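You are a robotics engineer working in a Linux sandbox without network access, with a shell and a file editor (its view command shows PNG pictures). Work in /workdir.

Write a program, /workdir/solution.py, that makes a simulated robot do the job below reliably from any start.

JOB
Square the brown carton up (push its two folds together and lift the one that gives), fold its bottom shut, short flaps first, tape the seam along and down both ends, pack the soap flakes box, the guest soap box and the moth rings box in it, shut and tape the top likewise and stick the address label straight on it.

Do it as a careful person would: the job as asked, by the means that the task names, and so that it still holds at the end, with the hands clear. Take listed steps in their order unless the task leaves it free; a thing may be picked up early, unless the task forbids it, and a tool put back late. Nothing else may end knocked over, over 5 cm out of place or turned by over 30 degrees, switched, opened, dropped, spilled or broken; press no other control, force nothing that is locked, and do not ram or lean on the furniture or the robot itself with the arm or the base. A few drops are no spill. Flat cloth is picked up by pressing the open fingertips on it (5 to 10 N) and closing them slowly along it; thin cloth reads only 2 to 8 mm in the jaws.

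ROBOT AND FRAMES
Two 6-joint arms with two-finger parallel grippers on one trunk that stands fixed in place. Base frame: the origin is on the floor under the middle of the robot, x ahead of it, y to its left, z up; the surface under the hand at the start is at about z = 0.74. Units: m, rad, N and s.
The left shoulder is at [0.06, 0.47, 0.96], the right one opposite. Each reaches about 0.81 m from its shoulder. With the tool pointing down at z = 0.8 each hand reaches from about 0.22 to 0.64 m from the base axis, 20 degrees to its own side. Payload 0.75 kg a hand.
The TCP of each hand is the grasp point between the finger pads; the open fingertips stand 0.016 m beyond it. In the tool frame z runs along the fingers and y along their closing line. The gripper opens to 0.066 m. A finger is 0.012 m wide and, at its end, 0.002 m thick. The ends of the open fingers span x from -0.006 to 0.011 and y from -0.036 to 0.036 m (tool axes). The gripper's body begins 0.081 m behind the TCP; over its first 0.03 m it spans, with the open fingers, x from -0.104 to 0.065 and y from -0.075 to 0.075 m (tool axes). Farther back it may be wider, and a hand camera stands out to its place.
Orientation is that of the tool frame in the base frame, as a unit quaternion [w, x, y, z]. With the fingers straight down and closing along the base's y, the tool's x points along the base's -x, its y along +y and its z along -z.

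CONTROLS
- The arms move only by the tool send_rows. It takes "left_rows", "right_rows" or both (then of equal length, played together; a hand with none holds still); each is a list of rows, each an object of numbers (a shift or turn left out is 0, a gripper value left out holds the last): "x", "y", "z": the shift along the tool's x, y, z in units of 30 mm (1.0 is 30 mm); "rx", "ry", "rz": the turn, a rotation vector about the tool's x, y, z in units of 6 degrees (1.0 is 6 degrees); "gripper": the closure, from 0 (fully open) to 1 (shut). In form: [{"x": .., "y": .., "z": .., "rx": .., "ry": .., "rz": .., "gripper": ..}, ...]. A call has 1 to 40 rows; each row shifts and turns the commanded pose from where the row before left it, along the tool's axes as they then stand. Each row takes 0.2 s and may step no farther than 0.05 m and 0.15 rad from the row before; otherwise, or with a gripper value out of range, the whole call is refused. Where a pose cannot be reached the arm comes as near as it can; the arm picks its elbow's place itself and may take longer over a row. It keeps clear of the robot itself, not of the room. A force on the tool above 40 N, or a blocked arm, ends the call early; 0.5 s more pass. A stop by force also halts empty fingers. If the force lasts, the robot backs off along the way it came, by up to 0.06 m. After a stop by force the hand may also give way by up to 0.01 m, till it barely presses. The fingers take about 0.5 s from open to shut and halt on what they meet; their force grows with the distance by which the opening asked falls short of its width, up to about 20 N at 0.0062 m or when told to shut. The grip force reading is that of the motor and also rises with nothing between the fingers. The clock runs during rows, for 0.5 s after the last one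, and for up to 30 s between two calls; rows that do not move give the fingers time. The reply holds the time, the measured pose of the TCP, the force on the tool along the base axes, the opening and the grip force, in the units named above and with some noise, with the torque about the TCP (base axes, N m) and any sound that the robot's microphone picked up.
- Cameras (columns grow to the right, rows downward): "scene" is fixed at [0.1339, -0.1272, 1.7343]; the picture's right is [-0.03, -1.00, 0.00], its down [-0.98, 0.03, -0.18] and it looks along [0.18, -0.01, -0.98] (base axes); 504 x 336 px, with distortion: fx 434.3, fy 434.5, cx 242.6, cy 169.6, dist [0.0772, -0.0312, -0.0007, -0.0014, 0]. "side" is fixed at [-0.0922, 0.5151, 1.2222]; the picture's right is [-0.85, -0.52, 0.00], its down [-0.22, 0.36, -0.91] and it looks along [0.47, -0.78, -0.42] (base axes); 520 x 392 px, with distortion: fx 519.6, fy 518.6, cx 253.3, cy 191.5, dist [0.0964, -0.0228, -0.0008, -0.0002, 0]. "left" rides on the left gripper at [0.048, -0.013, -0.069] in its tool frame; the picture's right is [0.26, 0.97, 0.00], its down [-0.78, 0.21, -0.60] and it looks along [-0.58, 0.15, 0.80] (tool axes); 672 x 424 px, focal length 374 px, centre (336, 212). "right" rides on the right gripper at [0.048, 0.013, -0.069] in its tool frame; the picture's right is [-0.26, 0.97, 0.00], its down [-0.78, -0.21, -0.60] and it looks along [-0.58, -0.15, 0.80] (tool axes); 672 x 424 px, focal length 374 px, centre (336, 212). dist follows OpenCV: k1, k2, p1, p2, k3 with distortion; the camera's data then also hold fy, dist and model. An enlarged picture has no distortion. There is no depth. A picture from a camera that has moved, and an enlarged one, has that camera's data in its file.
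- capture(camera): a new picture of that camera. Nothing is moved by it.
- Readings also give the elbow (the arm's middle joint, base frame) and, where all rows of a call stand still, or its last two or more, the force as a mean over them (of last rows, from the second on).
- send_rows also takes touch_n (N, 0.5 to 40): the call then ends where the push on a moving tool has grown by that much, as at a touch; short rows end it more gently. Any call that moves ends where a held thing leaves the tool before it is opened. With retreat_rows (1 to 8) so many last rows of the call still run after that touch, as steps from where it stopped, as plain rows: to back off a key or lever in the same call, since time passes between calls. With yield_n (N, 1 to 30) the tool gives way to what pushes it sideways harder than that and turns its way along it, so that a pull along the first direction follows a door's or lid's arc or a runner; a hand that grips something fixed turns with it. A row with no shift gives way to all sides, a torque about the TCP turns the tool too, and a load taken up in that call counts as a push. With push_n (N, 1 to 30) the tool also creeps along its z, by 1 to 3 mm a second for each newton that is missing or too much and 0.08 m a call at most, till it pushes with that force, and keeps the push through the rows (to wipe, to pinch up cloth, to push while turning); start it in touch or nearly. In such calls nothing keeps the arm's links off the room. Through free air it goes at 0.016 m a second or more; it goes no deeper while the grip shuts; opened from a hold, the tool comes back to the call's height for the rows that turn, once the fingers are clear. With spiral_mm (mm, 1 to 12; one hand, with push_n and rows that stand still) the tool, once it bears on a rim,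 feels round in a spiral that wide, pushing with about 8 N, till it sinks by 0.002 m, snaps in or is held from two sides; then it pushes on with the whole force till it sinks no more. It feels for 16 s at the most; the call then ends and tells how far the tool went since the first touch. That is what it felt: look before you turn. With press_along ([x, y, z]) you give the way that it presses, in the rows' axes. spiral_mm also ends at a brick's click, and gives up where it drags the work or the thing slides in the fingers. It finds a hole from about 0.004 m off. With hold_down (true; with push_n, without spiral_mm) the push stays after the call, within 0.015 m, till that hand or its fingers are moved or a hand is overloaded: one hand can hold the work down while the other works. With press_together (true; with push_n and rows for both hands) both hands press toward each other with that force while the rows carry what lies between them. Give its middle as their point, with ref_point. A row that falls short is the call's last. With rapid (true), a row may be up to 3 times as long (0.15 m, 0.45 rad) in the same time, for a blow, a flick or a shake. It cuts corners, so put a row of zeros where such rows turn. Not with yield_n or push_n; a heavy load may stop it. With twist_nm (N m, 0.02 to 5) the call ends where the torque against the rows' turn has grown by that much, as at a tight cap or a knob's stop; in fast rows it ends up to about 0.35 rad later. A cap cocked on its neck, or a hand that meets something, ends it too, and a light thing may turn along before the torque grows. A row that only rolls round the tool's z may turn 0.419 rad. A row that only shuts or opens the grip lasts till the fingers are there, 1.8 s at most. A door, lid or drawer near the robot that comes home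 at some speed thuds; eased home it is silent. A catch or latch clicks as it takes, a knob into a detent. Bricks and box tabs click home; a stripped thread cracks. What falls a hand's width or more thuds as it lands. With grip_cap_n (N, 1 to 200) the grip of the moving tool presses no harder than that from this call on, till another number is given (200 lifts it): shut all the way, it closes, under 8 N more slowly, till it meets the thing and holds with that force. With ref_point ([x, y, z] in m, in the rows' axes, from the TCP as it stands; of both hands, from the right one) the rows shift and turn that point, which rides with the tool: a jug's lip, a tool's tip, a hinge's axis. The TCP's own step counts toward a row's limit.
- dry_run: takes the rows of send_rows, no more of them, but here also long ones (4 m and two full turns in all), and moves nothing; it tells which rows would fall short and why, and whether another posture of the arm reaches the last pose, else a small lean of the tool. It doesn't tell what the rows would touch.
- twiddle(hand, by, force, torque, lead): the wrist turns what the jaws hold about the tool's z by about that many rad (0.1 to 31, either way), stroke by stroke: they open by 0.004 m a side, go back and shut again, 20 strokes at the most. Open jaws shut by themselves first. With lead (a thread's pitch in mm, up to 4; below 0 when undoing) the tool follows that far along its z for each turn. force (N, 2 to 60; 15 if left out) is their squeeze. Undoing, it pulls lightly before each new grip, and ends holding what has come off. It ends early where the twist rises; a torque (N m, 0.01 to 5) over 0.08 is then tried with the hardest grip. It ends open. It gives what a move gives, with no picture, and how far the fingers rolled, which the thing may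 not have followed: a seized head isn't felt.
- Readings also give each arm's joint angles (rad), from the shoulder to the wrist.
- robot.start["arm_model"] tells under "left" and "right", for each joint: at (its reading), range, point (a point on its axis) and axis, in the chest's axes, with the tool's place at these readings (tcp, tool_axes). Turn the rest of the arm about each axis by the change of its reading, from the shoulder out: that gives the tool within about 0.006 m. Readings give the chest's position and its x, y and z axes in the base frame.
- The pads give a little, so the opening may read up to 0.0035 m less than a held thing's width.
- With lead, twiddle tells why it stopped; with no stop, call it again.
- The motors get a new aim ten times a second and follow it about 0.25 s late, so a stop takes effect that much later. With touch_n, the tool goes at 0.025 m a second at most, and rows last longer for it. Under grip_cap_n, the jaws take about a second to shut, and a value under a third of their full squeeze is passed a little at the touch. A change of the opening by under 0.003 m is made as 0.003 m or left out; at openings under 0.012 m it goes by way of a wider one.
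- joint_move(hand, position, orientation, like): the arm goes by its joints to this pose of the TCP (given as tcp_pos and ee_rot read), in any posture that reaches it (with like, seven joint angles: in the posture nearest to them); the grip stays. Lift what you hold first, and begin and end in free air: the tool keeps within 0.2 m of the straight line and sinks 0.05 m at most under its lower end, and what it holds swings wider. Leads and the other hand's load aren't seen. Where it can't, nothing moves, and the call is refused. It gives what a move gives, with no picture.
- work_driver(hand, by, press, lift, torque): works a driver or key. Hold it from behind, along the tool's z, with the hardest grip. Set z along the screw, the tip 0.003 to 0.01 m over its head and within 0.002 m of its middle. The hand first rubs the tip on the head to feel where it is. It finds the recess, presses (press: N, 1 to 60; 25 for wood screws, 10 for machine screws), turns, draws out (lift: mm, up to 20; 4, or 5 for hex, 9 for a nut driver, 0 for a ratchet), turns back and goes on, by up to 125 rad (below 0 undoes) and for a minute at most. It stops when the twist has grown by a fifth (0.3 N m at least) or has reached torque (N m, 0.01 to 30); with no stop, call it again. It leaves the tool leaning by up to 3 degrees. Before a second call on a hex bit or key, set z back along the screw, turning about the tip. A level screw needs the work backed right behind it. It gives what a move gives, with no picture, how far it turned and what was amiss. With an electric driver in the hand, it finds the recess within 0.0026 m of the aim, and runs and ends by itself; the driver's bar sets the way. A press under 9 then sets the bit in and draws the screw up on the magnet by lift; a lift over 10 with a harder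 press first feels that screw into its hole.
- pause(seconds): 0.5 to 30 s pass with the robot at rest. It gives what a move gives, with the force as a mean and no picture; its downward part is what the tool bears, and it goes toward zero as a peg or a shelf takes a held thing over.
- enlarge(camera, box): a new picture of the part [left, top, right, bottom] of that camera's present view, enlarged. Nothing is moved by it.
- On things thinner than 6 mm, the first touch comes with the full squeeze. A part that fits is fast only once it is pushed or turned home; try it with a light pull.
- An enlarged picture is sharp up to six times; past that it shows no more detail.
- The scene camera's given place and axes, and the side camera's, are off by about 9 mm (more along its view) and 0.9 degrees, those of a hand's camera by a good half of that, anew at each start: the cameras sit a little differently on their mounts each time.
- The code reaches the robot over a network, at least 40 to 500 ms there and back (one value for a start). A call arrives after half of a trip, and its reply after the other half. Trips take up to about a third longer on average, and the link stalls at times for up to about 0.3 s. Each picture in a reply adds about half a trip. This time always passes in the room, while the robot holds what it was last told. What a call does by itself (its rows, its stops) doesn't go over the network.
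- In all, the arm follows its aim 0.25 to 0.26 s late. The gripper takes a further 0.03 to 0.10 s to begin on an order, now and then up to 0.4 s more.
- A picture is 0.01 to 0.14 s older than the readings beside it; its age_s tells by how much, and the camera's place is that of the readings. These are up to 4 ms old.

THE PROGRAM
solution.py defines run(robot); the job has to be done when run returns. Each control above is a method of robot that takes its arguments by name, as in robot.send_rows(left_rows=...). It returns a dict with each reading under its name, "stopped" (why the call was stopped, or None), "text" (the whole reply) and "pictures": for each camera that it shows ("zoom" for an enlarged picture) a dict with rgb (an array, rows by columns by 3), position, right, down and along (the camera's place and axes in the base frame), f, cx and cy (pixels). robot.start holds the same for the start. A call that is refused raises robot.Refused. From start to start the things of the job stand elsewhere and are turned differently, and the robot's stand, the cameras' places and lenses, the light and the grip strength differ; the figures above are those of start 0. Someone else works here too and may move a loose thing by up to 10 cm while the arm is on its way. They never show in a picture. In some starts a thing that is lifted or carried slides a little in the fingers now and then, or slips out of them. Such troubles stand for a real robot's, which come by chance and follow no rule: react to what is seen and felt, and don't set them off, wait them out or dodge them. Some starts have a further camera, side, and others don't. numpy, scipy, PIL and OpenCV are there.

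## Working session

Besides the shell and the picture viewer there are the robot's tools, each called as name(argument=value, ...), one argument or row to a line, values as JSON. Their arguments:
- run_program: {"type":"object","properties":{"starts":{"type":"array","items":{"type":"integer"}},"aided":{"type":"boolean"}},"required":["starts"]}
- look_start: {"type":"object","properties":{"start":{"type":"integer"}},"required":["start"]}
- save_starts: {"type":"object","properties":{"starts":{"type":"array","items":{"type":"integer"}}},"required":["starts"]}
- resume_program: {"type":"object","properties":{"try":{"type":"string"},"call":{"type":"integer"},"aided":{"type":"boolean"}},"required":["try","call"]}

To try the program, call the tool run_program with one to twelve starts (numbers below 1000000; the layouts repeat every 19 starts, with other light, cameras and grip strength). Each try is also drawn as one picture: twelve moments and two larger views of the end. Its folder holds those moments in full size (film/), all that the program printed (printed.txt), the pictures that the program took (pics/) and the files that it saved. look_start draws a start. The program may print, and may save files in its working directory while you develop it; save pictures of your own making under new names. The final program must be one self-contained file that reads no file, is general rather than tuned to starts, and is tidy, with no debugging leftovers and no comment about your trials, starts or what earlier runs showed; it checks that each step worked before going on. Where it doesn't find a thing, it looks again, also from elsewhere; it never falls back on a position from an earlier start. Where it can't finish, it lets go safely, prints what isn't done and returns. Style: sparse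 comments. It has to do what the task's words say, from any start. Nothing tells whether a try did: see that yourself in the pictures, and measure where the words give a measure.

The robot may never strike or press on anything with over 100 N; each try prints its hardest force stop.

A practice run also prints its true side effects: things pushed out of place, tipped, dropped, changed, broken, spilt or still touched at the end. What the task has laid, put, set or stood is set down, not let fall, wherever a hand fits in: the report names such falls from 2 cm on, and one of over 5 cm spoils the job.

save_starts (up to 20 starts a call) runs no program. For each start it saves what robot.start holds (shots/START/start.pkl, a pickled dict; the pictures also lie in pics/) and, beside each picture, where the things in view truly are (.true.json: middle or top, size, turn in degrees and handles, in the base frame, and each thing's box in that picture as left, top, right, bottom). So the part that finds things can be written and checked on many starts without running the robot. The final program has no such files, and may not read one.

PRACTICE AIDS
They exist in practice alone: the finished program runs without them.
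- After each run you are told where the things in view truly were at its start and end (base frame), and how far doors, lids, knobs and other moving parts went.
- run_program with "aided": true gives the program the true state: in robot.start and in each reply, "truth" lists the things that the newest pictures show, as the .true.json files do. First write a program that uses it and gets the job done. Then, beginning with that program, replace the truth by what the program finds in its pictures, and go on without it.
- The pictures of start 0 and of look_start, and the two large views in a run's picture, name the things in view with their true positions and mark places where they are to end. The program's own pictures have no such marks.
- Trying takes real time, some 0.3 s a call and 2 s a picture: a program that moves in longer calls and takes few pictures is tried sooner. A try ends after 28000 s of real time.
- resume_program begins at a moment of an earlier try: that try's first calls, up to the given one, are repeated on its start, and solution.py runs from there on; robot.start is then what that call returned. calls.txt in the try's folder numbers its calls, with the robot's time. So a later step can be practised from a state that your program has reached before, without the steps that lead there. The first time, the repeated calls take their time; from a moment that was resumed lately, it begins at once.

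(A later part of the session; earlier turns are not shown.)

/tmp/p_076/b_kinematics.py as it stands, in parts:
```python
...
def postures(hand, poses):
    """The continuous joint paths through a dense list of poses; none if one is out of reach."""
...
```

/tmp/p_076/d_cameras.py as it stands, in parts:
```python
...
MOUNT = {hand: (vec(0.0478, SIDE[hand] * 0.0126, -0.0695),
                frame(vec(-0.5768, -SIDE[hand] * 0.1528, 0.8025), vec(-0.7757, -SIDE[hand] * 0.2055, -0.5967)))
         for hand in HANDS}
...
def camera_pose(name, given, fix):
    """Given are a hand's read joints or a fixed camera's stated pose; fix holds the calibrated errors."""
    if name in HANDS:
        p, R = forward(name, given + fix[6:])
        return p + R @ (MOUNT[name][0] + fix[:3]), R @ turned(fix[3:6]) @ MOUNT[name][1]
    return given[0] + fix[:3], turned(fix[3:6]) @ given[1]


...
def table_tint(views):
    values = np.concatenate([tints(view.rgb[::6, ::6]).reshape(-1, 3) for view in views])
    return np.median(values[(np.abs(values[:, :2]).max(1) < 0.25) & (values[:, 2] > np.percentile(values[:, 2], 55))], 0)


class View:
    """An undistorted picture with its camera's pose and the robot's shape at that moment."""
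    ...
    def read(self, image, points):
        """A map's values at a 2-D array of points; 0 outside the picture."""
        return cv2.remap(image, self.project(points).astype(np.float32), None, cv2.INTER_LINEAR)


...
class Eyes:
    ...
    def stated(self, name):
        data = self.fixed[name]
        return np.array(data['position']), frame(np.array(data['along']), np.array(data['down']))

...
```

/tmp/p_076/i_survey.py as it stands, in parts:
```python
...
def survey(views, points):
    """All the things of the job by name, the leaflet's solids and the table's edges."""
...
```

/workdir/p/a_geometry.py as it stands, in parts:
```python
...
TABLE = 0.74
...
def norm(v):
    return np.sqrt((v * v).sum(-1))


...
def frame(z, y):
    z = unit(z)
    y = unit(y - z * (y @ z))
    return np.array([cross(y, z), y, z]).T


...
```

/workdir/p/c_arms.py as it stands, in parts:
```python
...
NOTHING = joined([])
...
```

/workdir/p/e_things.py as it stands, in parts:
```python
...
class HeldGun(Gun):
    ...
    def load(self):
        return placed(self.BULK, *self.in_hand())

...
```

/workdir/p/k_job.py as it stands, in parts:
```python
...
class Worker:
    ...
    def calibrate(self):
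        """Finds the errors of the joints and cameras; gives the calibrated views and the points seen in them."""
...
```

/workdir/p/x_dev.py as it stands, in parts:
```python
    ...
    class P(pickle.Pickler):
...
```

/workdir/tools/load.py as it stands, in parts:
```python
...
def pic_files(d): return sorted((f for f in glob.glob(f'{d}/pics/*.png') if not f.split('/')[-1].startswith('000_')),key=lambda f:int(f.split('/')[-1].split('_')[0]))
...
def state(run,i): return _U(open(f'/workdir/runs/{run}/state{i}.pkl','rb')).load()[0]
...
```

```bash
cd /workdir && cat p/l_steps.py
```

```text
# ---------------------------------------------------------------- the job

class Job(Worker):
    carton = property(lambda self: self.things['carton'])
    gun = property(lambda self: self.things['tape gun'])

    def __init__(self, robot):
        super().__init__(robot)
        self.noted, self.bare, self.gun_place, self.turned, self.pinch = {}, [], None, None, None

    def attempt(self, step, *arguments):
        """Does a step. After trouble the hands back off, all is looked at anew, and the step goes on from how things are."""
        for tries in range(5):
            try:
                if tries:
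                    self.recover()
                return step(*arguments)
            except (Trouble, self.arms.robot.Refused) as trouble:
                print(f'{trouble}; trying again' if tries < 4 else trouble)
        raise Trouble('it failed five times')

    def recover(self):
        self.back_off()
        if not self.things:
            return
        self.rest(*HANDS)
        c = self.carton
        for thing in [c] if self.pinch else self.things.values():
            if thing is c and self.turned:
                self.seek(c, [*c.variants(), self.turned] + [self.turned.but(lying=True)] * bool(self.turned.legs))
            elif not (thing is self.gun and self.held or self.still_near(thing)):
                self.seek(thing, thing.variants())
        self.turned = None
        if self.bare or min(c.near, c.far) < 75:
            self.inspect()
        self.arrange()

    def inspect(self):
        """Finds how the carton's walls and flaps stand, from above and from both sides."""
        c = self.carton
        self.rest(*HANDS)
        views, cover = self.look(c), self.cover(c)
        self.watch(c)
        views += self.look(c)
        c.become(best_fit(c.variants(), views, cover).thing if c.lying else fit_flaps(c, views, cover))

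    def give_up(self):
        for action in (self.back_off, lambda: self.held and self.lay_gun(), lambda: self.rest(*HANDS)):
            try:
                action()
            except (Trouble, self.arms.robot.Refused) as trouble:
                print(trouble)

    def prepare(self):
        self.things, leaflet, (self.room.near_edge, self.room.left_edge) = survey(*self.calibrate())
        del self.room.things['unseen']
        self.room.put('leaflet', leaflet)

    def has_moved(self, thing):
        return thing.name not in self.noted or thing.distance(self.noted[thing.name]) > 0.015

    def label(self):
        feeder = self.things['label feeder']
        return Label(x=feeder.x, y=feeder.y, z=feeder.z, yaw=feeder.yaw)

    def arrange(self):
        """Plans the carton's places among the gun and the feeder, and stands the boxes aside, the easiest first."""
        room, neighbours = self.room, [self.gun_place or self.gun, self.things['label feeder']]
        if any(map(self.has_moved, neighbours)):
            self.update()
            room.put('tape gun', neighbours[0].bulk())
            for name in BOXES:
                room.put(name, NOTHING)
            self.plan = plan_places(room, self.carton, self.label())
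            self.noted = {thing.name: thing.but() for thing in neighbours}
        pack = self.plan['top'].thing
        boxes = [box for name, box in self.things.items() if name in BOXES and not self.carton.holds(box)]

        def ease(box, hand='left'):
            return rate(room, Stroke(park_box, hand, box, box))
        while any(map(self.has_moved, boxes)):
            self.update()
            box = max(filter(self.has_moved, boxes), key=ease)
            if ease(box) < min(ease(box, 'right') - 0.005, 0) and not self.held:
                spot = relay_spot(room, box)
                self.handle(Stroke(park_box, 'right', box, spot), spot)
                self.check(box)
            later = [Stroke(pack_box, 'left', other, pack) for other in boxes if not self.has_moved(other)]
            rate_all(room, later)
            busy = joined([swept(later), *(swept(self.plan[name].needs) for name in self.plan if name not in ('label', 'top tape'))])
            spot = parking_spot(room, box, pack, busy)
            self.handle(Stroke(park_box, 'left', box, spot), spot)
            self.check(box)
            self.noted[box.name] = box.but()

    def handle(self, stroke, target):
        arms, hand, box = self.arms, stroke.hand, stroke.things[0]
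        self.ready(stroke)
        self.check(box)
        self.do('near', stroke)
        self.check(box)
        self.do('around', stroke, step=0.01)
        arms.grip(hand, 0, grip_cap_n=12)
        for phase, step in dict(lift=0.025, go=0.025, over=0.02, above=0.015, down=0.004).items():
            if not self.grips(hand, box.size[0]):
                raise Trouble(f'the {box.name} is not in the hand')
            if not arms.move({hand: stroke[phase]}, step, 0.12) and self.grips(hand, box.size[0]):
                here, (lifted,), (gripped,) = arms.goal(hand), stroke['lift'], stroke['around']
                self.move({hand: [raised(here, lifted[0][2] - here[0][2]), lifted, raised(gripped, 0.015)]}, 0.015)
                self.do('around', stroke, step=0.004)
                raise Trouble(f'the {box.name} met something on its way')
        arms.grip(hand, box.size[0] + 0.008)
        self.perform(stroke, out=0.01, away=0.025)
        box.become(target)

    def bring(self, name, needs):
        """Moves the carton to its planned place, unless it has room enough where it is."""
        c, room, place = self.carton, self.room, self.plan[name]
        for enough in (0.009, 0.006, 0.003, 0, -0.004):
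            self.update()
            if rate_all(room, needs(c)) >= min(enough, place.slack - 0.004):
                return
            target = c.but(x=place.thing.x, y=place.thing.y, yaw=place.thing.yaw)
            if c.lying and c.wall > 75:
                return
            if c.lying:
                way = needs_to_shift(room, slide, HANDS, c, target)
                direct = rate_all(room, way) if c.wall < 6 else -1
                if direct < 0.002:
                    wish = target.but(y=(c.y + target.y) / 2 if c.wall < 6 else target.y, yaw=c.yaw)
                    detour = best_place(room, wish, lambda via: needs_to_shift(room, slide, HANDS, via.but(wall=2), target.but(wall=2))
                                        + needs_to_shift(room, tow, ['right' if c.y < 0 else 'left'], c, via), 0)
                    way = detour.needs[-1:] if detour.slack > direct + 0.003 else way
            else:
                ways = [(0, (carry, HANDS))] + [(0.006, (drag, [hand])) for hand in HANDS if min(c.near, c.far) > 25]
                way = best_of(room, ways, lambda way: needs_to_shift(room, *way, c, target)).needs
            self.shift([need for need in way if isinstance(need, Stroke)])
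        raise Trouble('the carton does not come to its place')

    def shift(self, strokes):
        """Carries out strokes that take the carton somewhere."""
        c, steps = self.carton, dict(near=0.022, down=0.004, press=0.004, clamp=0.005, lift=0.008, go=0.016, lower=0.004, free=0.008)
        target = [thing for thing in strokes[0].things if isinstance(thing, Carton)][-1]
        self.ready(*strokes)
        self.check(c)
        self.turned = target if (target.lying, target.legs) != (c.lying, c.legs) else None
        for phase in list(strokes[0].phases())[1:]:
            self.do(phase, *strokes, step=steps.get(phase, 0.02), turn=0.105)
            if phase == 'down':
                self.clear_table(strokes)
            if phase == 'clamp' and strokes[0].make is carry:
                self.tighten(strokes)
        c.become(target)
        self.look(c)
        self.turned = None

    def clear_table(self, strokes):
        """Raises fingertips that bear on the table, where they would stick."""
        for stroke in strokes:
            push = self.arms.force(stroke.hand)[2]
            if push > 7:
                stroke.variant = dict(stroke.variant, ease=0.0001 * (push + 3))
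                self.do('down', stroke)

    def tighten(self, strokes):
        for squeeze in (-0.0038, -0.0055, -0.007, -0.0085):
            if (self.arms.force('left') - self.arms.force('right'))[1] > 2 * 23:
                break
            for stroke in strokes:
                stroke.variant = dict(stroke.variant, squeeze=squeeze)
            self.do('clamp', *strokes)

    def square(self):
        """Opens the flat carton and holds it square until a short flap is folded in."""
        arms, c = self.arms, self.carton
        if c.wall > 75 and c.left > 25:
            return
        via, end = self.plan['stand'].thing, self.plan['bottom'].thing
        self.bring('square', lambda c: needs_to_square(self.room, c) + needs_to_carry(c.but(wall=85, left=45), via, end, 90))
        left, right = both = Stroke(stop_fold, 'left', c), Stroke(lift_fold, 'right', c)
        self.ready(*both)
        self.check(c)
        self.perform(*both, near=0.02, down=0.004, squeeze=0.005)
        for one, other in zip(left['open'], right['open']):
            arms.correct('left', Z)
            arms.correct('right', c.ex)
            self.move({'left': [one], 'right': [other]}, 0.008)
        arms.relax()
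        ease = 0
        for i in range(0, len(left['upright']), 2):
            self.move({'left': left['upright'][i:i + 2], 'right': [raised(pose, ease) for pose in right['upright'][i:i + 2]]}, 0.012)
            ease += 0.0005 * max(arms.force('right')[2] - 16, 0)
            if arms.force('right') @ c.ex > 28:
                raise Trouble('the carton does not open')
        c.wall = 90
        self.do('away', left, step=0.015)
        self.check(c)
        stroke = Stroke(brace, 'left', c)
        self.ready(stroke, busy=['right'])
        self.perform(stroke, near=0.02, fold=0.009, away=0.02)
        self.perform(right, lift=0.008, away=0.02)
        c.become(c, wall=84, left=44)
        self.look(c)
        if c.wall < 75:
            raise Trouble('the carton does not stay square')

    def stand(self):
        if self.carton.lying:
            self.shift(clamping(self.carton, self.plan['stand'].thing, self.plan['bottom'].thing, 90))

    def shut(self, place):
        """Folds the short flaps, keeps them down, and folds the long ones over them."""
        c, self.bare = self.carton, ['right', 'left']
        if min(c.near, c.far) > 30 and min(c.left, c.right) > 70:
            return
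        self.bring(place, lambda c: needs_to_shut(self.room, c))
        span = self.fold_shorts()
        self.fold_near_flap()
        hold = Stroke(hold_long, 'left', c)
        self.ready(hold, busy=['right'])
        self.check(c)
        self.perform(hold, near=0.012, fold=0.008)
        c.near = 90
        self.do('away', span, step=0.012)
        push = Stroke(push_long, 'right', c)
        self.ready(push, busy=['left'])
        self.check(c)
        self.perform(push, near=0.02, fold=0.008)
        self.do('away', hold, push, step=0.012)
        c.become(c, near=50, far=45, left=87, right=87)
        self.inspect()
        if min(c.near, c.far) < 30 or min(c.left, c.right) < 70:
            raise Trouble('the flaps stand open')

    def fold_shorts(self):
        c = self.carton
        left, right = both = Stroke(hold_short, 'left', c), Stroke(span_shorts, 'right', c)
        self.ready(*both)
        self.check(c)
        self.do('near', *both)
        if c.left > 30:
            self.perform(left, half=0.008, fold=0.008)
            c.become(c, wall=88, left=90)
            self.check(c)
            both = [right]
        self.perform(*both, half=0.008, fold=0.008)
        c.become(c, wall=90, left=90, right=90)
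        if c.legs:
            self.check(c)
        self.do('span', right, step=0.005, turn=0.05)
        self.do('away', left, step=0.012)
        return right

    def fold_near_flap(self):
        arms, c = self.arms, self.carton
        pinch = Stroke(pinch_long, 'left', c)
        self.ready(pinch, busy=['right'])
        if fit_flaps(c, self.check(c), self.cover(c), ['left']).left < 70:
            raise Trouble('the left flap is not held down')
        self.perform(pinch, near=0.02, around=0.015)
        arms.grip('left', 0)
        self.do('fold', pinch, step=0.008, turn=0.14)
        if arms.opening('left') > 0.012:
            raise Trouble('the long flap jams on a short one')
        self.do('back', pinch, step=0.01, turn=0.14)
        arms.grip('left', 0.03)
        self.do('away', pinch)
        c.near = 36

    def tape(self, place):
        """Lays two strips that overlap in the middle of the seam, and each again if it is not seen afterwards."""
        c = self.carton
        if self.gun_place and not self.held:
            self.return_gun()
        while self.bare:
            if self.held:
                self.steady_gun()
                if self.held.z > 0.032 or rate_all(self.room, needs_to_tape(self.room, c)) < -0.004:
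                    self.lay_gun()
            if not self.held:
                self.bring(place, lambda c: needs_to_tape(self.room, c))
                self.take_gun()
                self.steady_gun()
            self.tape_right() if self.bare[0] == 'right' else self.tape_left()
            del self.bare[0]
        self.return_gun()
        self.watch(c)
        self.bare = bare_ends(c, self.look(c))
        if self.bare:
            raise Trouble(f'tape is missing on the {" and ".join(self.bare)}')

    def take_gun(self):
        arms, gun = self.arms, self.gun
        stroke = Stroke(take_gun, 'right', gun)
        self.ready(stroke)
        self.check(gun)
        self.do('near', stroke)
        self.check(gun)
        self.gun_place = self.gun_place or gun.but()
        self.do('around', stroke, step=0.012)
        arms.grip('right', 0)
        self.held = HeldGun(z=0.016)
        arms.load['right'] = self.held.load()
        self.do('lift', stroke, step=0.025)
        self.do('hang', stroke, turn=0.08)

    def measure_gun(self):
        """Finds how the gun sits in the hand, which the scene camera sees while it leans."""
        arms, held = self.arms, self.held
        if not self.grips('right', GUN_HANDLE):
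            raise Trouble('the tape gun is not in the hand')
        self.ready(Stroke(show_gun, 'right', self.carton, held))
        arms.pause()
        arms.load['right'], held.tool = NOTHING, arms.pose('right')
        views = self.views_of(held, 0.07)
        guesses = [held.but(x=0, z=z, swing=swing, give=-3) for z in sweep(0.016, 0.046, 0.01) for swing in sweep(-30, 30, 5)]
        fits = [fit for guess in guesses if (fit := refine(guess, views, held.doubts)).share > 0.3]
        if fits:
            # The gun seldom slides, and only outward.
            seen = max(fits, key=lambda fit: fit.share - min(7 * abs(fit.thing.z - held.z), 0.1)).thing
            held.become(seen, give=0, z=max(seen.z, held.z - 0.001))
        arms.load['right'] = held.load()
        if not fits:
            raise Trouble('the tape gun is not to be seen in the hand')

    def steady_gun(self):
        self.measure_gun()
        if abs(self.held.swing) > 12:
            stroke = Stroke(align_gun, 'right', self.gun, self.held)
            self.ready(stroke)
            self.do('tilt', stroke, turn=0.08)
            self.held.swing = 0
            self.measure_gun()

    def lay_gun(self):
        arms = self.arms
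        self.steady_gun()
        self.gun.become(self.gun_place, flipped=False)
        stroke = Stroke(lay_gun, 'right', self.gun, self.held.swing, self.held.z - 0.014)
        self.ready(stroke)
        self.perform(stroke, near=0.02, touch=0.004, lay=0.022)
        arms.grip('right', OPEN)
        arms.load['right'], self.held = NOTHING, None
        self.do('away', stroke)
        self.look(self.gun)

    def return_gun(self):
        for _ in range(3):
            if self.held:
                self.lay_gun()
            if self.gun.distance(self.gun_place) < 0.03 and not self.gun.flipped and abs(wrap(self.gun.yaw - self.gun_place.yaw)) < 18:
                self.gun_place = None
                return
            self.take_gun()
        raise Trouble('the tape gun does not come back to its place')

    def tape_right(self):
        arms, c = self.arms, self.carton
        hold, roll = Stroke(hold_end, 'left', c), Stroke(tape_right, 'right', c, self.held)
        self.ready(hold)
        self.check(c)
        self.perform(hold, near=0.02, press=0.008)
        c.become(c.flaps(90, 89))
        self.check(c)
        self.ready(roll, busy=['left'])
        self.perform(roll, near=0.02, press=0.004, top=0.009, edge=0.008)
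        arms.heard, opening = '', arms.opening('right')
        for i, pose in enumerate(roll['land']):
            stuck = 'rip' in arms.heard
            self.move({'right': [pose]}, 0.004)
            if stuck or arms.opening('right') > opening + 0.0006:
                break
        self.move({'right': [roll['wall'][-1 - i]]}, 0.006)
        self.do('away', roll, step=0.015)
        self.do('away', hold, step=0.015)
        c.become(best_fit([c, c.flaps(88, 50)], self.look(c), self.cover(c)).thing)
        if min(c.near, c.far) < 75:
            raise Trouble('the tape does not hold the flaps')

    def tape_left(self):
        c = self.carton
        hold, roll = Stroke(hold_edge, 'left', c), Stroke(tape_left, 'right', c, self.held, enough=0.004)
        self.ready(hold)
        self.check(c)
        self.perform(hold, near=0.02, press=0.005)
        self.ready(roll, busy=['left'])
        self.perform(roll, near=0.015, press=0.004, wall=0.006, edge=0.005, land=0.005, top=0.009, away=0.015)
        self.do('away', hold, step=0.012)
        self.look(c)

    def turn_over(self):
        via, end = self.plan['turn over'].thing, self.plan['top'].thing
        if self.carton.lying:
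            self.shift(clamping(self.carton, self.plan['stand'].thing, end, 90))
        elif not self.carton.legs:
            self.bring('turn over', lambda c: needs_to_carry(c, via, end, 180))
            self.shift(clamping(self.carton, via, end, 180))

    def spread(self):
        """Bends the top flaps outward, so that the hand fits in between them."""
        c = self.carton
        self.bring('top', lambda c: needs_to_pack(self.room, c))
        for make, rests in ((spread_short, dict(left=-26, right=-26)), (spread_long, dict(near=-22, far=-22))):
            if max(getattr(c, side) for side in rests) > -14:
                both = [Stroke(make, hand, c) for hand in HANDS]
                self.ready(*both)
                self.check(c)
                self.perform(*both, near=0.02, enter=0.012, bend=0.008, away=0.018)
                c.become(c, **rests)
                self.look(c)
        if max(getattr(c, side) for side in SIDES) > -14:
            raise Trouble('the top flaps do not stay open')

    def pack(self, name):
        box, c = self.things[name], self.carton
        if not c.holds(box):
            self.check(c)
            if rate(self.room, Stroke(pack_box, 'left', box, c)) < -0.002:
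                self.bring('top', lambda c: [Stroke(pack_box, 'left', box, c)])
            self.handle(Stroke(pack_box, 'left', box, c), packed(box, c))
            self.rest('left')
            self.check(box)
        del self.things[name], self.room.things[name]

    def peel_label(self):
        arms, c = self.arms, self.carton
        self.pinch, arms.load['left'] = None, NOTHING
        self.look(self.things['label feeder'])
        label = self.label()
        self.bring('label', lambda c: needs_to_label(self.room, c, label))
        take = Stroke(take_label, 'left', label, c.but())
        self.ready(take)
        self.check(c)
        self.check(label)
        self.do('near', take)
        self.check(label)
        self.do('around', take, step=0.008)
        arms.grip('left', 0)
        self.pinch, arms.load['left'] = take, solid(0.055 * Z, (0.05, 0.002, 0.05))
        self.perform(take, peel=0.008, go=0.02)

    def lay_label(self):
        """Lays the label's far end on the carton, and sets it right while it still lies loose. Gives its place."""
        c, take, aim = self.carton, self.pinch, self.pinch.things[1]
        self.look(c)
        aim.become(c)
        spot, seen = label_spot(c), label_spot(c)
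        for last in (False, False, True):
            self.move({'left': take['go'][-1:]})
            self.do('lay', take, step=0.008)
            self.look(seen)
            if last or seen.distance(spot) < 0.01 and abs(seen.yaw - spot.yaw) < 2.5:
                return seen
            aim.yaw += spot.yaw - seen.yaw
            aim.x, aim.y = (spot.at() + rot(Z, spot.yaw - seen.yaw) @ (aim.at() - seen.at()))[:2]
            seen.become(spot)

    def find_label(self):
        self.watch(self.carton)
        self.look(self.carton)
        seen = label_spot(self.carton)
        self.look(seen)
        return seen

    def stick_label(self):
        arms = self.arms
        if not self.pinch or self.still_near(self.label()):
            self.peel_label()
        elif len(arms.load['left']):
            self.room.travel('left', self.pinch.path[-1])
        press = Stroke(press_label, 'right', self.carton, self.lay_label() if len(arms.load['left']) else self.find_label())
        self.ready(press, busy=['left'] * len(arms.load['left']))
        for i in range(4):
            self.perform(press, **{f'above {i}': 0.015, f'press {i}': 0.004})
            if len(arms.load['left']):
                arms.grip('left', 0.007)
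                arms.load['left'] = NOTHING
                self.perform(self.pinch, out=0.005, away=0.02)
            self.do(f'lift {i}', press, step=0.008)
        self.do('away', press)

    def check_label(self):
        c, seen = self.carton, self.find_label()
        if abs(seen.yaw - label_spot(c).yaw) > 6 or not all(c.holds(Thing(x=x, y=y)) for x, y, _ in corners(seen.solids())[0]):
            raise RuntimeError('it is not straight on the carton')

    def steps(self):
        return [('find the things', self.prepare), ('stand the boxes aside', self.arrange),
                ('square the carton up', self.square), ('stand it on its head', self.stand),
                ('fold the bottom shut', self.shut, 'bottom'), ('tape the bottom', self.tape, 'bottom tape'),
                ('turn the carton over', self.turn_over), ('spread the top flaps', self.spread),
                *((f'pack the {name}', self.pack, name) for name in BOXES),
                ('fold the top shut', self.shut, 'top'), ('tape the top', self.tape, 'top tape'),
                ('stick the label on', self.stick_label), ('check the label', self.check_label),
                ('take the hands away', self.rest, *HANDS)]
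```

```bash
cd /workdir && tail -8 runs/094_start72/log.txt | cut -c1-200; ls runs/094_start72/pics | head -130 | tr '\n' ' '; cat runs/094_start72/pics/$(ls runs/094_start72/pics | grep left.json | tail -1); cat tools/load.py; cat tools/smoke.py | head -60
```

```text
145     send_ L[1, 1, 2] w66.0
148     send_ L[8, -2, -3] w66.0
151     send_ L[6, -2, -1] w66.0
154     send_ L[0, -1, 4] w66.0
157     send_ L[-7, 6, -4] w66.0
160     send_ L[2, -9, -2] w66.0
161     send_ L[2, -5, -3] w66.0
164     send_ L[3, 1, -3] w66.0
000_left.json 000_left.png 000_right.json 000_right.png 000_scene.json 000_scene.png 000_side.json 000_side.png 006_zoom.json 006_zoom.png 007_zoom.json 007_zoom.png 008_zoom.json 008_zoom.png 010_zoom.json 010_zoom.png 011_zoom.json 011_zoom.png 012_zoom.json 012_zoom.png 013_zoom.json 013_zoom.png 014_zoom.json 014_zoom.png 018_right.json 018_right.png 021_right.json 021_right.png 025_right.json 025_right.png 029_right.json 029_right.png 033_right.json 033_right.png 038_right.json 038_right.png 042_right.json 042_right.png 046_right.json 046_right.png 049_right.json 049_right.png 053_right.json 053_right.png 058_right.json 058_right.png 063_left.json 063_left.png 067_left.json 067_left.png 071_left.json 071_left.png 075_left.json 075_left.png 078_left.json 078_left.png 082_left.json 082_left.png 085_left.json 085_left.png 089_left.json 089_left.png 093_left.json 093_left.png 097_left.json 097_left.png 102_left.json 102_left.png 108_right.json 108_right.png 111_right.json 111_right.png 115_right.json 115_right.png 118_right.json 118_right.png 122_right.json 122_right.png 127_right.json 127_right.png 132_left.json 132_left.png 135_left.json 135_left.png 139_left.json 139_left.png 144_left.json 144_left.png 147_left.json 147_left.png 150_left.json 150_left.png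 156_right.json 156_right.png 159_right.json 159_right.png 163_right.json 163_right.png 166_right.json 166_right.png 169_right.json 169_right.png 174_right.json 174_right.png 180_left.json 180_left.png 183_left.json 183_left.png 186_left.json 186_left.png 189_left.json 189_left.png 193_left.json 193_left.png 197_left.json 197_left.png 202_left.json 202_left.png 203_right.json 203_right.png {"position": [0.2878, 0.5285, 1.2567], "right": [-0.2602, 0.9655, -0.0086], "down": [0.7108, 0.1976, 0.6751], "along": [0.6536, 0.1696, -0.7376], "f": 373.5, "cx": 336.0, "cy": 212.0, "age_s": 0.094}import pickle,glob,json,sys,time
from PIL import Image
exec(''.join(open(f).read() for f in sorted(glob.glob('/workdir/p/[a-j]_*.py'))))
np.set_printoptions(precision=3,suppress=True,linewidth=200)
def pic_files(d): return sorted((f for f in glob.glob(f'{d}/pics/*.png') if not f.split('/')[-1].startswith('000_')),key=lambda f:int(f.split('/')[-1].split('_')[0]))
def load_view(f,shot,fix):
    n,name,given,shape=shot[:4]
    p=json.load(open(f[:-3]+'json')); p['rgb']=np.array(Image.open(f).convert('RGB'))
    return View(name,p,given,fix[name],shape,None)
def load_survey(s):
    d=sorted(glob.glob(f'/workdir/runs/*_start{s}/survey.pkl'))[-1][:-11]; shots,fix,cloud,truth=pickle.load(open(d+'/survey.pkl','rb'))
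    V=[load_view(f,x,fix) for f,x in zip(pic_files(d),shots)]
    for n in fix:
        w=table_tint([v for v in V if v.name==n])
        for v in V:
            if v.name==n: v.white=w
    return V,fix,cloud,truth
def sheet(ims,cols,out='/workdir/view/a.png',scale=1):
    h=max(i.shape[0] for i in ims); w=max(i.shape[1] for i in ims); M=np.zeros((h*-(-len(ims)//cols),w*cols,3),np.uint8)
    for k,i in enumerate(ims):
        if i.ndim==2: i=np.dstack([i]*3)
        M[k//cols*h:k//cols*h+i.shape[0],k%cols*w:k%cols*w+i.shape[1]]=i
    Image.fromarray(cv2.resize(M,None,fx=scale,fy=scale,interpolation=cv2.INTER_AREA)).save(out)
def draw(view,*things,colour=(0,255,0)):
    im=view.rgb.copy()
    for t in things:
        e=Edges(t,view,0.006)
        for p,sil in zip(view.project(e.points),e.outer): cv2.circle(im,tuple(int(round(a)) for a in p),0,colour if sil else (255,255,0),-1)
    return im
def load_things(s):
    T,leaflet,edges,fix=pickle.load(open(f'/workdir/shots/{s}/things.pkl','rb'))
    return {n:globals()[c](**v) for n,(c,v) in T.items()},leaflet,edges,fix
def make_room(s):
    exec(open('/workdir/tools/dry.py').read(),D:={})
    things,leaflet,edges,fix=load_things(s); arms=Arms(D['Fake'](globals(),s)); room=Room(arms)
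    for h in HANDS: arms.offset[h]=fix[h][6:]
    room.near_edge,room.left_edge=edges; room.put('leaflet',leaflet)
    for n in('label feeder','tape gun'): room.put(n,things[n].bulk())
    return room,things
exec(''.join(open(f).read() for f in sorted(glob.glob('/workdir/p/[k-l]_*.py'))))
class _U(pickle.Unpickler):
    def persistent_load(s,k): return None if k=='*' else globals()[k]
def state(run,i): return _U(open(f'/workdir/runs/{run}/state{i}.pkl','rb')).load()[0]
def data(run):
    D=_U(open(f'/workdir/runs/{run}/data.pkl','rb')).load(); F=pic_files(f'/workdir/runs/{run}'); D['files']=F[len(F)-len(D['shots']):]
    def view(i):
        v=load_view(D['files'][i],D['shots'][i],D['fix']); v.white=D['white'][v.name]; return v
    D['view']=view; return D
def low(room,needs): return [(n.make.__name__+n.hand[0] if isinstance(n,Stroke) else i, round(1000*v)) for i,n in enumerate(needs) if (v:=(rate(room,n) if isinstance(n,Stroke) else room.spare(n,('carton',)) if isinstance(n,np.ndarray) else n))<0.01]
def tips(D,a,b,hands=HANDS):
    """true fingertip middle after calls a..b"""
    for n,tag,k,r,heard in D['trace']:
        if a<=n<=b and k!='pause':
            out=[]
            for h in hands:
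                A=Arms.__new__(Arms); A.last=r; p,R=forward(h,A.read_joints(h)+D['fix'][h][6:])
                out+=[h[0].upper(),((p+R@vec(.0035,0,.016))*1000).round(1),'y',R[:,1].round(2),'F',np.round(r[h+'_wrist_force'])]
            print(n,tag,*out,*heard)
def topview(sets,scale=450):
    """sets: [(solids,colour)]; picture: up=+x, left=+y"""
    im=np.full((int(.7*scale),int(1.4*scale),3),255,np.uint8)
    for S,col in sets:
        for P in corners(S):
            P=P[P[:,2]<9]; cv2.polylines(im,[cv2.convexHull(np.column_stack([(0.6-P[:,1])*scale,(0.8-P[:,0])*scale]).astype(np.int32))],True,col,1)
    return im
RUNS={0:'076_start0',14:'076_start14',**{s:f'078_start{s}' for s in (1,2,3,5,6,7,8,10,11,12)},**{s:f'083_start{s}' for s in (4,9,13,15,16,17,18)}}
def why(room,s,variants=None):
    """what limits each variant of a stroke"""
    h=s.hand; tool=s.tool()
    for v in variants or s.make.variants:
        ph=s.phases(v); poses=[p for x in ph.values() for p in x]; P=postures(h,fill({h:poses},0.04,0.3)[h])
        if not P: print(v,'out of reach')
        for q in P:
            q-=2*np.pi*np.round((q.max(0)+q.min(0))/(4*np.pi)); read=q-room.arms.offset[h]
            if spare_reach(read)<-0.03: continue
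            out={n:(room.clearance(h,q,tool,S)[0].min()-m+0.015) for n,(S,m) in room.things.items() if len(S) and n not in (*s.touches(),'table','platform')}
            g=gaps(arm_shape(h,read,tool[:17])[:,2:],PLATFORM)
            out.update(reach=spare_reach(read),platgap=g.min(),table=corners(arm_shape(h,q,tool[:5]))[...,2].min()-TABLE,apart=s.kept_apart(ph))
            print(v,{k:round(x*1e3) for k,x in out.items() if x<0.014},'at %d/%d part %d'%(g.min((1,2)).argmin(),len(q),g.min((0,2)).argmin()+2))
"""runs the BUILT solution.py on the ideal robot with perception stubbed; forces one recover per step"""
import runpy,os,sys,pickle,types
os.makedirs('/tmp/smoke',exist_ok=True); os.chdir('/tmp/smoke')
G={'__name__':'sol'}; exec(compile(open('/workdir/solution.py').read(),'solution.py','exec'),G)
exec(open('/workdir/tools/dry.py').read(),D:={}); s=int(sys.argv[1]) if sys.argv[1:] else 5
T,leaflet,edges,fix=pickle.load(open(f'/workdir/shots/{s}/things.pkl','rb')); things={n:G[c](**v) for n,(c,v) in T.items()}
r=D['Fake'](G,s); Fit=G['Fit']; cur={}
def cal(j): cur['j']=j; j.room.put('unseen',G['NOTHING']); j.rest(*G['HANDS']); j.eyes.white={k:G['np'].zeros(3) for k in j.eyes.fix}; return ()
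G['Worker'].calibrate=cal; G['survey']=lambda *a:(things,leaflet,edges)
G['search']=lambda t,*a:(t,1); G['refine']=lambda t,*a:Fit(t.but(swing=0) if isinstance(t,G['HeldGun']) else t,0.9,1); G['bare_ends']=lambda *a:[]; G['overlap']=lambda *a:0
G['find']=lambda v,*a:Fit(v[0],.9,1); G['Worker'].grips=lambda j,h,w:True; G['Carton'].variants=lambda c:[c]
r0=G['Worker'].ready; n=[0]
def ready(j,*a,**k):
    n[0]+=1
    if sys.argv[2:] and n[0]%int(sys.argv[2])==0 and not k and a[0].make.__name__!='watch': raise G['Trouble']('test')
    return r0(j,*a,**k)
G['Worker'].ready=ready
G['run'](r); print('calls',r.calls)
if os.path.exists('log.txt'): os.system('grep -A12 FAILED log.txt | cut -c1-200')
```

```bash
cd /workdir && for r in runs/09[24]_start*; do echo -n "$r "; grep -m1 'STEP 1' $r/log.txt; done; cat runs/094_start72/calls.txt | awk 'NR>150'; grep -c . runs/094_start72/calls.txt; awk '{t=$2; if (t-p>25) print prev " -> " $0; p=t; prev=$0}' runs/094_start72/calls.txt
```

```text
runs/092_start20 167 STEP 1 stand the boxes aside clock 358 real 339
runs/092_start28 86 STEP 1 stand the boxes aside clock 147 real 148
runs/092_start57 86 STEP 1 stand the boxes aside clock 151 real 134
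runs/092_start59 86 STEP 1 stand the boxes aside clock 153 real 152
runs/092_start61 86 STEP 1 stand the boxes aside clock 151 real 131
runs/092_start62 86 STEP 1 stand the boxes aside clock 166 real 152
runs/092_start63 126 STEP 1 stand the boxes aside clock 232 real 219
runs/092_start64 86 STEP 1 stand the boxes aside clock 144 real 125
runs/092_start65 86 STEP 1 stand the boxes aside clock 187 real 168
runs/092_start67 126 STEP 1 stand the boxes aside clock 275 real 252
runs/094_start64 86 STEP 1 stand the boxes aside clock 145 real 153
runs/094_start65 86 STEP 1 stand the boxes aside clock 187 real 176
runs/094_start67 167 STEP 1 stand the boxes aside clock 394 real 365
runs/094_start68 86 STEP 1 stand the boxes aside clock 146 real 137
runs/094_start69 126 STEP 1 stand the boxes aside clock 248 real 233
runs/094_start70 86 STEP 1 stand the boxes aside clock 144 real 157
runs/094_start71 86 STEP 1 stand the boxes aside clock 147 real 150
runs/094_start72 runs/094_start73 86 STEP 1 stand the boxes aside clock 167 real 170
runs/094_start74 86 STEP 1 stand the boxes aside clock 175 real 165
151 324.5 s send_rows
152 325.7 s pause
153 325.9 s capture
154 328.4 s send_rows
155 329.6 s pause
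156 329.8 s capture
157 336.3 s send_rows
158 337.6 s pause
159 337.9 s capture
160 346.8 s send_rows
161 347.7 s send_rows
162 349.1 s pause
163 349.3 s capture
164 356.2 s send_rows
165 375.1 s pause
166 375.3 s capture
167 375.8 s capture
167
```

```bash
cd /workdir && cat p/b_kinematics.py | sed -n 1,107p; cat p/f_fitting.py
```

```text
# ---------------------------------------------------------------- the robot's shape and kinematics

HANDS = ('left', 'right')
SIDE = {'left': -1, 'right': 1}
OTHER = {'left': 'right', 'right': 'left'}
SHOULDER = {'left': vec(0.06, 0.47, 0.96), 'right': vec(0.06, -0.47, 0.96)}
LOW = vec(-3.054, -1.815, 0.24, -3.054, -1.8326, -3.054)
HIGH = vec(3.054, 1.2217, 3.1067, 3.054, 2.199, 3.054)
LEVER = vec(0.6, 0.6, 0.45, 0.2, 0.22, 0.11)
OPEN = 0.066
DOWN = np.diag([-1., 1., -1.])
PLATFORM = block((-0.4, -0.7, 0.6), (0.175, 0.7, 0.832))
UPPER_ARM = joined([block((-0.025, -0.05, 0.06), (0.025, 0.05, 0.31)), block((0, -0.055, 0.27), (0.09, 0.055, 0.33))])
FOREARM = joined([block((-0.028, -0.05, -0.02), (0.028, 0.05, 0.2)), block((-0.03, -0.04, 0.2), (0.03, 0.04, 0.32))])
FINGER_CUTS = (0, 0.007, 0.016, 0.028, 0.043, 0.06, 0.091)
ARM_PARTS, BODY_PARTS, FINGER_PARTS = 4, 5, 2 * (len(FINGER_CUTS) - 1)


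def spin(axis, angle):
    R = np.zeros(np.shape(angle) + (3, 3))
    i, j = (axis + 1) % 3, (axis + 2) % 3
    R[..., axis, axis] = 1
    R[..., i, i] = R[..., j, j] = np.cos(angle)
    R[..., j, i] = np.sin(angle)
    R[..., i, j] = -R[..., j, i]
    return R


def links(hand, q):
    upper = spin(2, SIDE[hand] * q[..., 0]) @ spin(1, q[..., 1])
    elbow = SHOULDER[hand] + upper @ vec(0.06, 0, 0.3)
    fore = upper @ spin(1, q[..., 2])
    tool = fore @ spin(2, SIDE[hand] * q[..., 3]) @ spin(1, q[..., 4]) @ spin(2, SIDE[hand] * q[..., 5])
    return (SHOULDER[hand], upper), (elbow, fore), (elbow + 0.3 * fore[..., 2] + 0.2 * tool[..., 2], tool)


def forward(hand, q):
    return links(hand, q)[2]


def jacobian(hand, q):
    p, R = forward(hand, q + 1e-4 * np.eye(7, 6, -1))
    dR = R[1:] @ R[0].T
    return np.vstack([(p[1:] - p[0]).T, dR[:, 2, 1], dR[:, 0, 2], dR[:, 1, 0]]) / 1e-4


def postures(hand, poses):
    """The continuous joint paths through a dense list of poses; none if one is out of reach."""
    p, R = (np.array(part) for part in zip(*poses))
    wrist = p - 0.2 * R[:, :, 2] - SHOULDER[hand]
    far, upper, kink = norm(wrist), math.hypot(0.06, 0.3), math.atan2(0.06, 0.3)
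    if far.max() > upper + 0.3 - 1e-4 or far.min() < 0.05:
        return []
    waist = np.arctan2(wrist[:, 1], wrist[:, 0])
    lift = (np.arctan2(norm(wrist[:, :2]), wrist[:, 2]) - kink
            - np.arccos((upper ** 2 + far ** 2 - 0.09) / (2 * upper * far)))
    bend = np.pi + kink - np.arccos((upper ** 2 + 0.09 - far ** 2) / (0.6 * upper))
    M = np.swapaxes(spin(2, waist) @ spin(1, lift + bend), 1, 2) @ R
    g, out = SIDE[hand], []
    for flip in (1, -1):
        q = np.column_stack([g * waist, lift, bend, g * np.arctan2(flip * M[:, 1, 2], flip * M[:, 0, 2]),
                             flip * np.arccos(np.clip(M[:, 2, 2], -1, 1)),
                             g * np.arctan2(flip * M[:, 2, 1], -flip * M[:, 2, 0])])
        out.append(np.unwrap(q, axis=0))
    return out


def nearest_posture(hand, poses, like):
    paths = [q + 2 * np.pi * np.round((like - q[0]) / (2 * np.pi)) for q in postures(hand, poses)]
    return min(paths, key=lambda q: np.abs(q[0] - like).sum(), default=None)


def joint_room(q):
    """Least distance of read joint angles from their limits and from the wrist's singularity."""
    return min((q - LOW).min(), (HIGH - q).min(), np.abs(q[..., 4]).min() - 0.1)


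def spare_reach(q):
    """What the arm has left, in metres, before it is stretched or a joint is at a limit."""
    stretch = math.sqrt(0.1836 + 0.18356 * math.cos(q[..., 2].min() - 0.197))
    return min(0.606 - stretch, 0.15 * (joint_room(q) - 0.03))


def hand_shape(hand, width):
    y = SIDE[hand] * 0.013
    parts = [block((-0.033, -0.035, -0.225), (0.03, 0.035, -0.1)),
             block((-0.033, -0.075, -0.1), (0.027, 0.075, -0.075)),
             block((0.035, y - 0.011, -0.088), (0.057, y + 0.011, -0.068)),
             block((-0.104, -0.022, -0.125), (-0.055, 0.022, -0.085)),
             block((-0.055, -0.02, -0.125), (-0.03, 0.02, -0.1))]
    for near, far in zip(FINGER_CUTS, FINGER_CUTS[1:]):
        d = min(0.064, 0.3 * near + 0.7 * far)
        parts += [block((-0.001 - 0.42 * d, s * (width / 2 + 0.087 * near), 0.016 - far),
                        (0.008 + 0.31 * d, s * (width / 2 + 0.002 + 0.42 * d), 0.016 - near)) for s in (-1, 1)]
    return joined(parts)


def arm_shape(hand, q, tool_shape):
    upper, fore, tool = links(hand, q)
    return np.concatenate([placed(UPPER_ARM, *upper), placed(FOREARM, *fore), placed(tool_shape, *tool)], axis=-3)


def tip_at(point, axes, y=0.0, x=0.0035, depth=0.0):
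    """The tool pose that puts a place at the fingers' ends on a point."""
    return point - axes @ vec(x, y, 0.016 - depth), axes


# ---------------------------------------------------------------- fitting models to pictures

EDGE_LINES = np.array([(np.insert(signs, k, 0), np.eye(3)[k]) for k in range(3) for signs in itertools.product((-1, 1), repeat=2)])


class Edges:
    """Points on the edges of a model that a view should show, with the solid seen on either side of them."""

    def __init__(self, thing, view, spacing=0.01, cover=NOTHING):
        solids = thing.solids()
        eye = np.einsum('kij,kj->ki', solids[:, 1:4], view.eye - solids[:, 0])
        facing = (EDGE_LINES[:, 0] * eye[:, None] > solids[:, None, 4]).any(2)
        count = np.round(2 * solids[:, 4] @ EDGE_LINES[:, 1].T / spacing + 0.1).astype(int) * facing
        part, line = np.divmod(np.repeat(np.arange(count.size), count.ravel()), 12)
        along = np.concatenate([(np.arange(n) + 0.5) / n * 2 - 1 for n in count.ravel()])
        self.part, self.local = part, EDGE_LINES[line, 0] + EDGE_LINES[line, 1] * along[:, None]
        self.points = self.on(solids)
        across = cross(unit(self.points - view.eye), solids[part, 1 + line // 4])
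        self.across, pixels = unit(across + 1e-9), view.project(self.points)
        self.keep(view.inside(pixels, 6) & (norm(across) > 0.3))
        self.keep(~view.covered[tuple(view.project(self.points).astype(int).T[::-1])])
        self.keep(cast(view.eye, self.points, joined([solids, cover, thing.screen()]))[2] > -0.0015)
        (one, normal_one, past_one), (two, normal_two, past_two) = (
            cast(view.eye, self.points + side * self.across, solids) for side in (-0.0007, 0.0007))
        self.sides, self.outer = np.column_stack([one, two]), (one < 0) != (two < 0)
        unlike = np.array([[a != b for a in thing.colours] for b in thing.colours])[one, two]
        crease = (np.abs((normal_one * normal_two).sum(1)) < 0.8) | (np.abs(past_one - past_two) > 0.02)
        self.outer |= unlike & (one >= 0)
        self.keep(self.outer | crease & (one >= 0))

    def keep(self, which):
        vars(self).update({key: value[which] for key, value in vars(self).items()})

    def on(self, solids):
        own = solids[self.part]
        return own[:, 0] + np.einsum('ni,nij->nj', self.local * own[:, 4], own[:, 1:4])

    def evidence(self, thing, view, offsets):
        """How much the picture looks like each edge, at even offsets across it."""
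        step = offsets[1] - offsets[0]
        pixel = np.median(norm(self.points - view.eye)) / view.f
        k = max(1, round(pixel / step))
        wide = offsets[0] + step * np.arange(-2 * k, len(offsets) + 2 * k)
        points = self.points[:, None] + wide[:, None] * self.across[:, None]
        tint = view.read(view.tints, points)
        slope = norm((tint[:, 3 * k:-k] - tint[:, k:-3 * k]) * [1.5, 1.5, 1])
        shares = {colour: view.read(view.share(colour), points) / 2 + 0.5 for colour in set(thing.colours)}
        shares, n = np.array([shares[colour] for colour in thing.colours]), np.arange(len(points))
        fits = 1.0
        for (own, other), part in zip((self.sides.T, self.sides.T[::-1]), (slice(0, -4 * k), slice(4 * k, None))):
            fits = fits * np.where(own[:, None] >= 0, shares[own, n], 1 - shares[other, n])[:, part]
        near_best = cv2.dilate(slope, np.ones((1, 4 * k + 1)))
        return (slope / (near_best + 1e-6)) ** 4 * slope / (slope + 0.08) * (0.1 + fits) * np.where(self.outer, 1, 0.6)[:, None]


def search(thing, views, reach, turn, cover=NOTHING):
    """The place and turn within some range at which the model's colours fit best, and how well, from -1 to 1."""
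    random, radius = np.random.default_rng(0), np.ptp(corners(thing.solids())[..., :2], axis=(0, 1)).max() / 2
    blur = min(max(reach / 3, 0.006), 0.025, 0.6 * radius)
    centre = thing.middle()
    shifts, turns = sweep(-reach, reach, blur / 2), sweep(-turn, turn, math.degrees(blur / radius) / 1.5)
    shifts = np.array(list(itertools.product(shifts, shifts, [0])))
    score, total = np.zeros((len(turns), len(shifts))), 1e-9
    for view in views:
        edges = Edges(thing, view, 0.006, cover)
        edges.keep(edges.outer)
        if len(edges.points) < 5:
            continue
        which = random.integers(len(edges.points), size=240)
        points = edges.points[which] + random.uniform(-1.5 * blur, 1.5 * blur, (240, 1)) * edges.across[which]
        hit = cast(view.eye, points, thing.solids())[0]
        colour_of, sign = np.where(hit < 0, edges.sides[which].max(1), hit), np.where(hit < 0, -1., 1.)
        weight = len(edges.points) / 240
        total += len(edges.points)
        for colour in set(thing.colours):
            own = np.array([colour == other for other in thing.colours])[colour_of]
            for i, angle in enumerate(turns if own.any() else ()):
                spots = centre + (points[own] - centre) @ rot(Z, angle).T + shifts[:, None]
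                score[i] += weight * view.read(view.share(colour), spots) @ sign[own]
    score = score / total - 0.01 * norm(shifts) / reach - 0.01 * np.abs(turns)[:, None] / turn
    i, j = np.unravel_index(score.argmax(), score.shape)
    x, y, _ = centre + shifts[j] + rot(Z, turns[i]) @ (thing.at() - centre)
    thing = thing.but(x=x, y=y, yaw=thing.yaw + turns[i])
    if blur > 0.008:
        return search(thing, views, blur * 0.9, math.degrees(blur / radius), cover)
    return thing, score[i, j]


Fit = collections.namedtuple('Fit', 'thing share score')


def refine(thing, views, spread, cover=NOTHING):
    """Fits the values named in spread to the pictures' edges; tells the share of the outline found, and a score of all edges."""
    keys, first = list(spread), vec(*(getattr(thing, key) for key in spread))
    overhead = 0.002 + 0.01 * max(thing.middle()[2] - 0.85, 0)
    doubt = vec(*spread.values(), *(0.001 if view.name in HANDS else overhead for view in views for _ in 'uv'))
    change = np.zeros(len(doubt))
    for reach, blurs in ((0.012, (0.005, 0.003)), (0.006, (0.002, 0.0012)), (0.004, (0.001, 0.0007))):
        offsets, rows, evidence, outer = np.linspace(-reach, reach, 25), [], [], []
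        nudged = [thing.but(**{key: getattr(thing, key) + 0.01 * spread[key]}).solids() for key in keys]
        for i, view in enumerate(views):
            edges = Edges(thing, view, cover=cover)
            if len(edges.points) > 3:
                J = np.zeros((len(edges.points), len(doubt)))
                J[:, :len(keys)] = np.transpose([((edges.on(solids) - edges.points) * edges.across).sum(1) / 0.01 for solids in nudged])
                own = slice(len(keys) + 2 * i, len(keys) + 2 * i + 2)
                J[:, own] = edges.across @ view.axes[:, :2] * doubt[own]
                edges.points = edges.points + edges.across * (J[:, own] @ change[own])[:, None]
                rows.append(J)
                evidence.append(edges.evidence(thing, view, offsets))
                outer.append(edges.outer)
        if not rows:
            return Fit(thing, 0.0, 0.0)
        J, evidence, outer, step = np.concatenate(rows), np.concatenate(evidence), np.concatenate(outer), 0 * change
        for blur in np.repeat(blurs, 5):
            likely = evidence * np.exp(-0.5 * ((offsets - (J @ step)[:, None]) / blur) ** 2)
            mass = likely.sum(1) + 1e-9
            weighted = J.T * (mass / (mass + 0.4)) / (3 * blur) ** 2
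            step = np.linalg.solve(weighted @ J + np.eye(len(doubt)), weighted @ (likely @ offsets / mass) - change)
        change += step
        thing = thing.but(**dict(zip(keys, first + (change * doubt)[:len(keys)])))
    found = (evidence * (np.abs(offsets - (J @ step)[:, None]) < 0.002)).max(1) > 0.25
    return Fit(thing, found[outer].sum() / (outer.sum() + 5), found.sum() - 0.5 * len(found))


def best_fit(guesses, views, cover=NOTHING):
    return max((refine(guess, views, guess.doubts, cover) for guess in guesses), key=lambda fit: fit.score)


def locate(thing, views, cover):
    """Fits a thing near where it is thought to be and, unless that fits well, within a hand's length of there."""
    fits = []
    for reach, turn in ((0.018, 8), (0.13, 45)):
        fits.append(best_fit([search(thing, views, reach, turn, cover)[0]], views, cover))
        if fits[-1].share > 0.8:
            break
    return max(fits, key=lambda fit: fit.score)


def overlap(carton, views):
    """How many square centimetres of the carton's outline are filled with its colour, less those that are not."""
    total = 0
    for view in views:
        mask = np.zeros(view.rgb.shape[:2], np.uint8)
        for points in corners(carton.solids()):
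            cv2.fillConvexPoly(mask, cv2.convexHull(view.project(points).astype(np.int32)), 1)
        total += view.share(CARD)[mask > 0].sum() * (100 * norm(carton.middle() - view.eye) / view.f) ** 2
    return total


def fit_flaps(carton, views, cover, sides=('near', 'far', 'left', 'right') * 2):
    """Tries flaps of a standing carton at all their likely angles."""
    for side in sides:
        beneath = side in HANDS and max(carton.near, carton.far) > 30
        angles = (-25, 0, 88) if beneath else (getattr(carton, side), -25, 0, 25, 50, 88)
        fits = (refine(carton.but(**{side: angle}), views, carton.doubts, cover) for angle in angles)
        carton = max(fits, key=lambda fit: fit.score + 0.5 * overlap(fit.thing, views)
                     + 10 * (abs(getattr(fit.thing, side) - getattr(carton, side)) < 12)).thing
    return carton


def bare_ends(c, views):
    """The halves of the seam on which, or below whose end, no tape is seen."""
    bare = []
    for end, sign in SIDE.items():
        lane = [(x, 0.002, Z) for x in sweep(0, 0.096, 0.008)] + [(0.1085, -z, sign * c.ex) for z in sweep(0.008, 0.036, 0.007)]
        points = np.array([[c.at(sign * x, y, z) for y in (-0.012, 0.012, -0.045, 0.045)] for x, z, _ in lane])
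        normals, taped = np.array([normal for *_, normal in lane]), False
        for view in views:
            tint = view.read(cv2.blur(view.tints, (3, 3)), points)[..., :2] @ unit(vec(*ORANGE[:2]))
            clear = view.read(np.float32(~view.covered), points).min(1) > 0.9
            facing = (unit(view.eye - points[:, 0]) * normals).sum(1) > 0.3
            taped = taped | clear & facing & (tint[:, :2].min(1) - tint[:, 2:].mean(1) > 0.16)
        if not taped.all():
            bare.insert(0, end)
    return bare
```

```bash
cd /workdir && cat > /tmp/v1.py <<'EOF'
import resource,faulthandler
exec(open('/workdir/tools/load.py').read())
run=sys.argv[1]; d=f'/workdir/runs/{run}'
job=state(run,0); V=[]
zoom=0
for f in pic_files(d):
    p=json.load(open(f[:-3]+'json')); p['rgb']=np.array(Image.open(f).convert('RGB')); name=f.split('_')[-1][:-4]
    if name=='zoom':
        name=min(job.eyes.fixed,key=lambda n:norm(np.array(p['position'])-job.eyes.stated(n)[0])); given=job.eyes.stated(name)
    else:
        R=frame(np.array(p['along']),np.array(p['down']))@MOUNT[name][1].T; P=postures(name,[(np.array(p['position'])-R@MOUNT[name][0],R)]); given=P[0][0]
    V.append(View(name,p,given,job.eyes.fix[name],NOTHING,None))
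def mem(t): print(t,round(time.time()-t0),'s',resource.getrusage(0).ru_maxrss//1024,'MB',flush=True)
t0=time.time(); print(len(V),[v.rgb.shape for v in V[:9:4]]); mem('loaded')
fix,points,support=calibrate(V[:-2]); mem('cal'); print(support,len(points))
white={n:table_tint([v for v in V if v.name==n]) for n in fix}
for v in V: v.eye,v.axes=camera_pose(v.name,v.given,fix[v.name]); v.white=white[v.name]
V=[v for v in V if v.name!='side']
print('leaflet pts',((points[:, 0] > 0.42) & (points[:, 2] > TABLE + 0.02)).sum())
f0=find
def find(*a): r=f0(*a); mem((r.thing.name,round(r.share,2))); return r
faulthandler.dump_traceback_later(200,exit=True)
survey(V,points); mem('done')
EOF
OMP_NUM_THREADS=1 timeout 400 python /tmp/v1.py 094_start72 2>&1 | tail -20 | cut -c1-200
```

```text
56 [(332, 504, 3), (392, 520, 3), (424, 672, 3)]
loaded 0 s 135 MB
cal 13 s 224 MB
{'left': 3270, 'right': 3565, 'scene': 62, 'side': 170} 1172
leaflet pts 887
('carton', np.float64(0.8)) 14 s 421 MB
('label feeder', np.float64(0.78)) 15 s 528 MB
('tape gun', np.float64(0.66)) 16 s 638 MB
('soap flakes box', np.float64(0.88)) 17 s 694 MB
('guest soap box', np.float64(0.87)) 18 s 748 MB
('moth rings box', np.float64(0.94)) 18 s 803 MB
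done 19 s 904 MB
```

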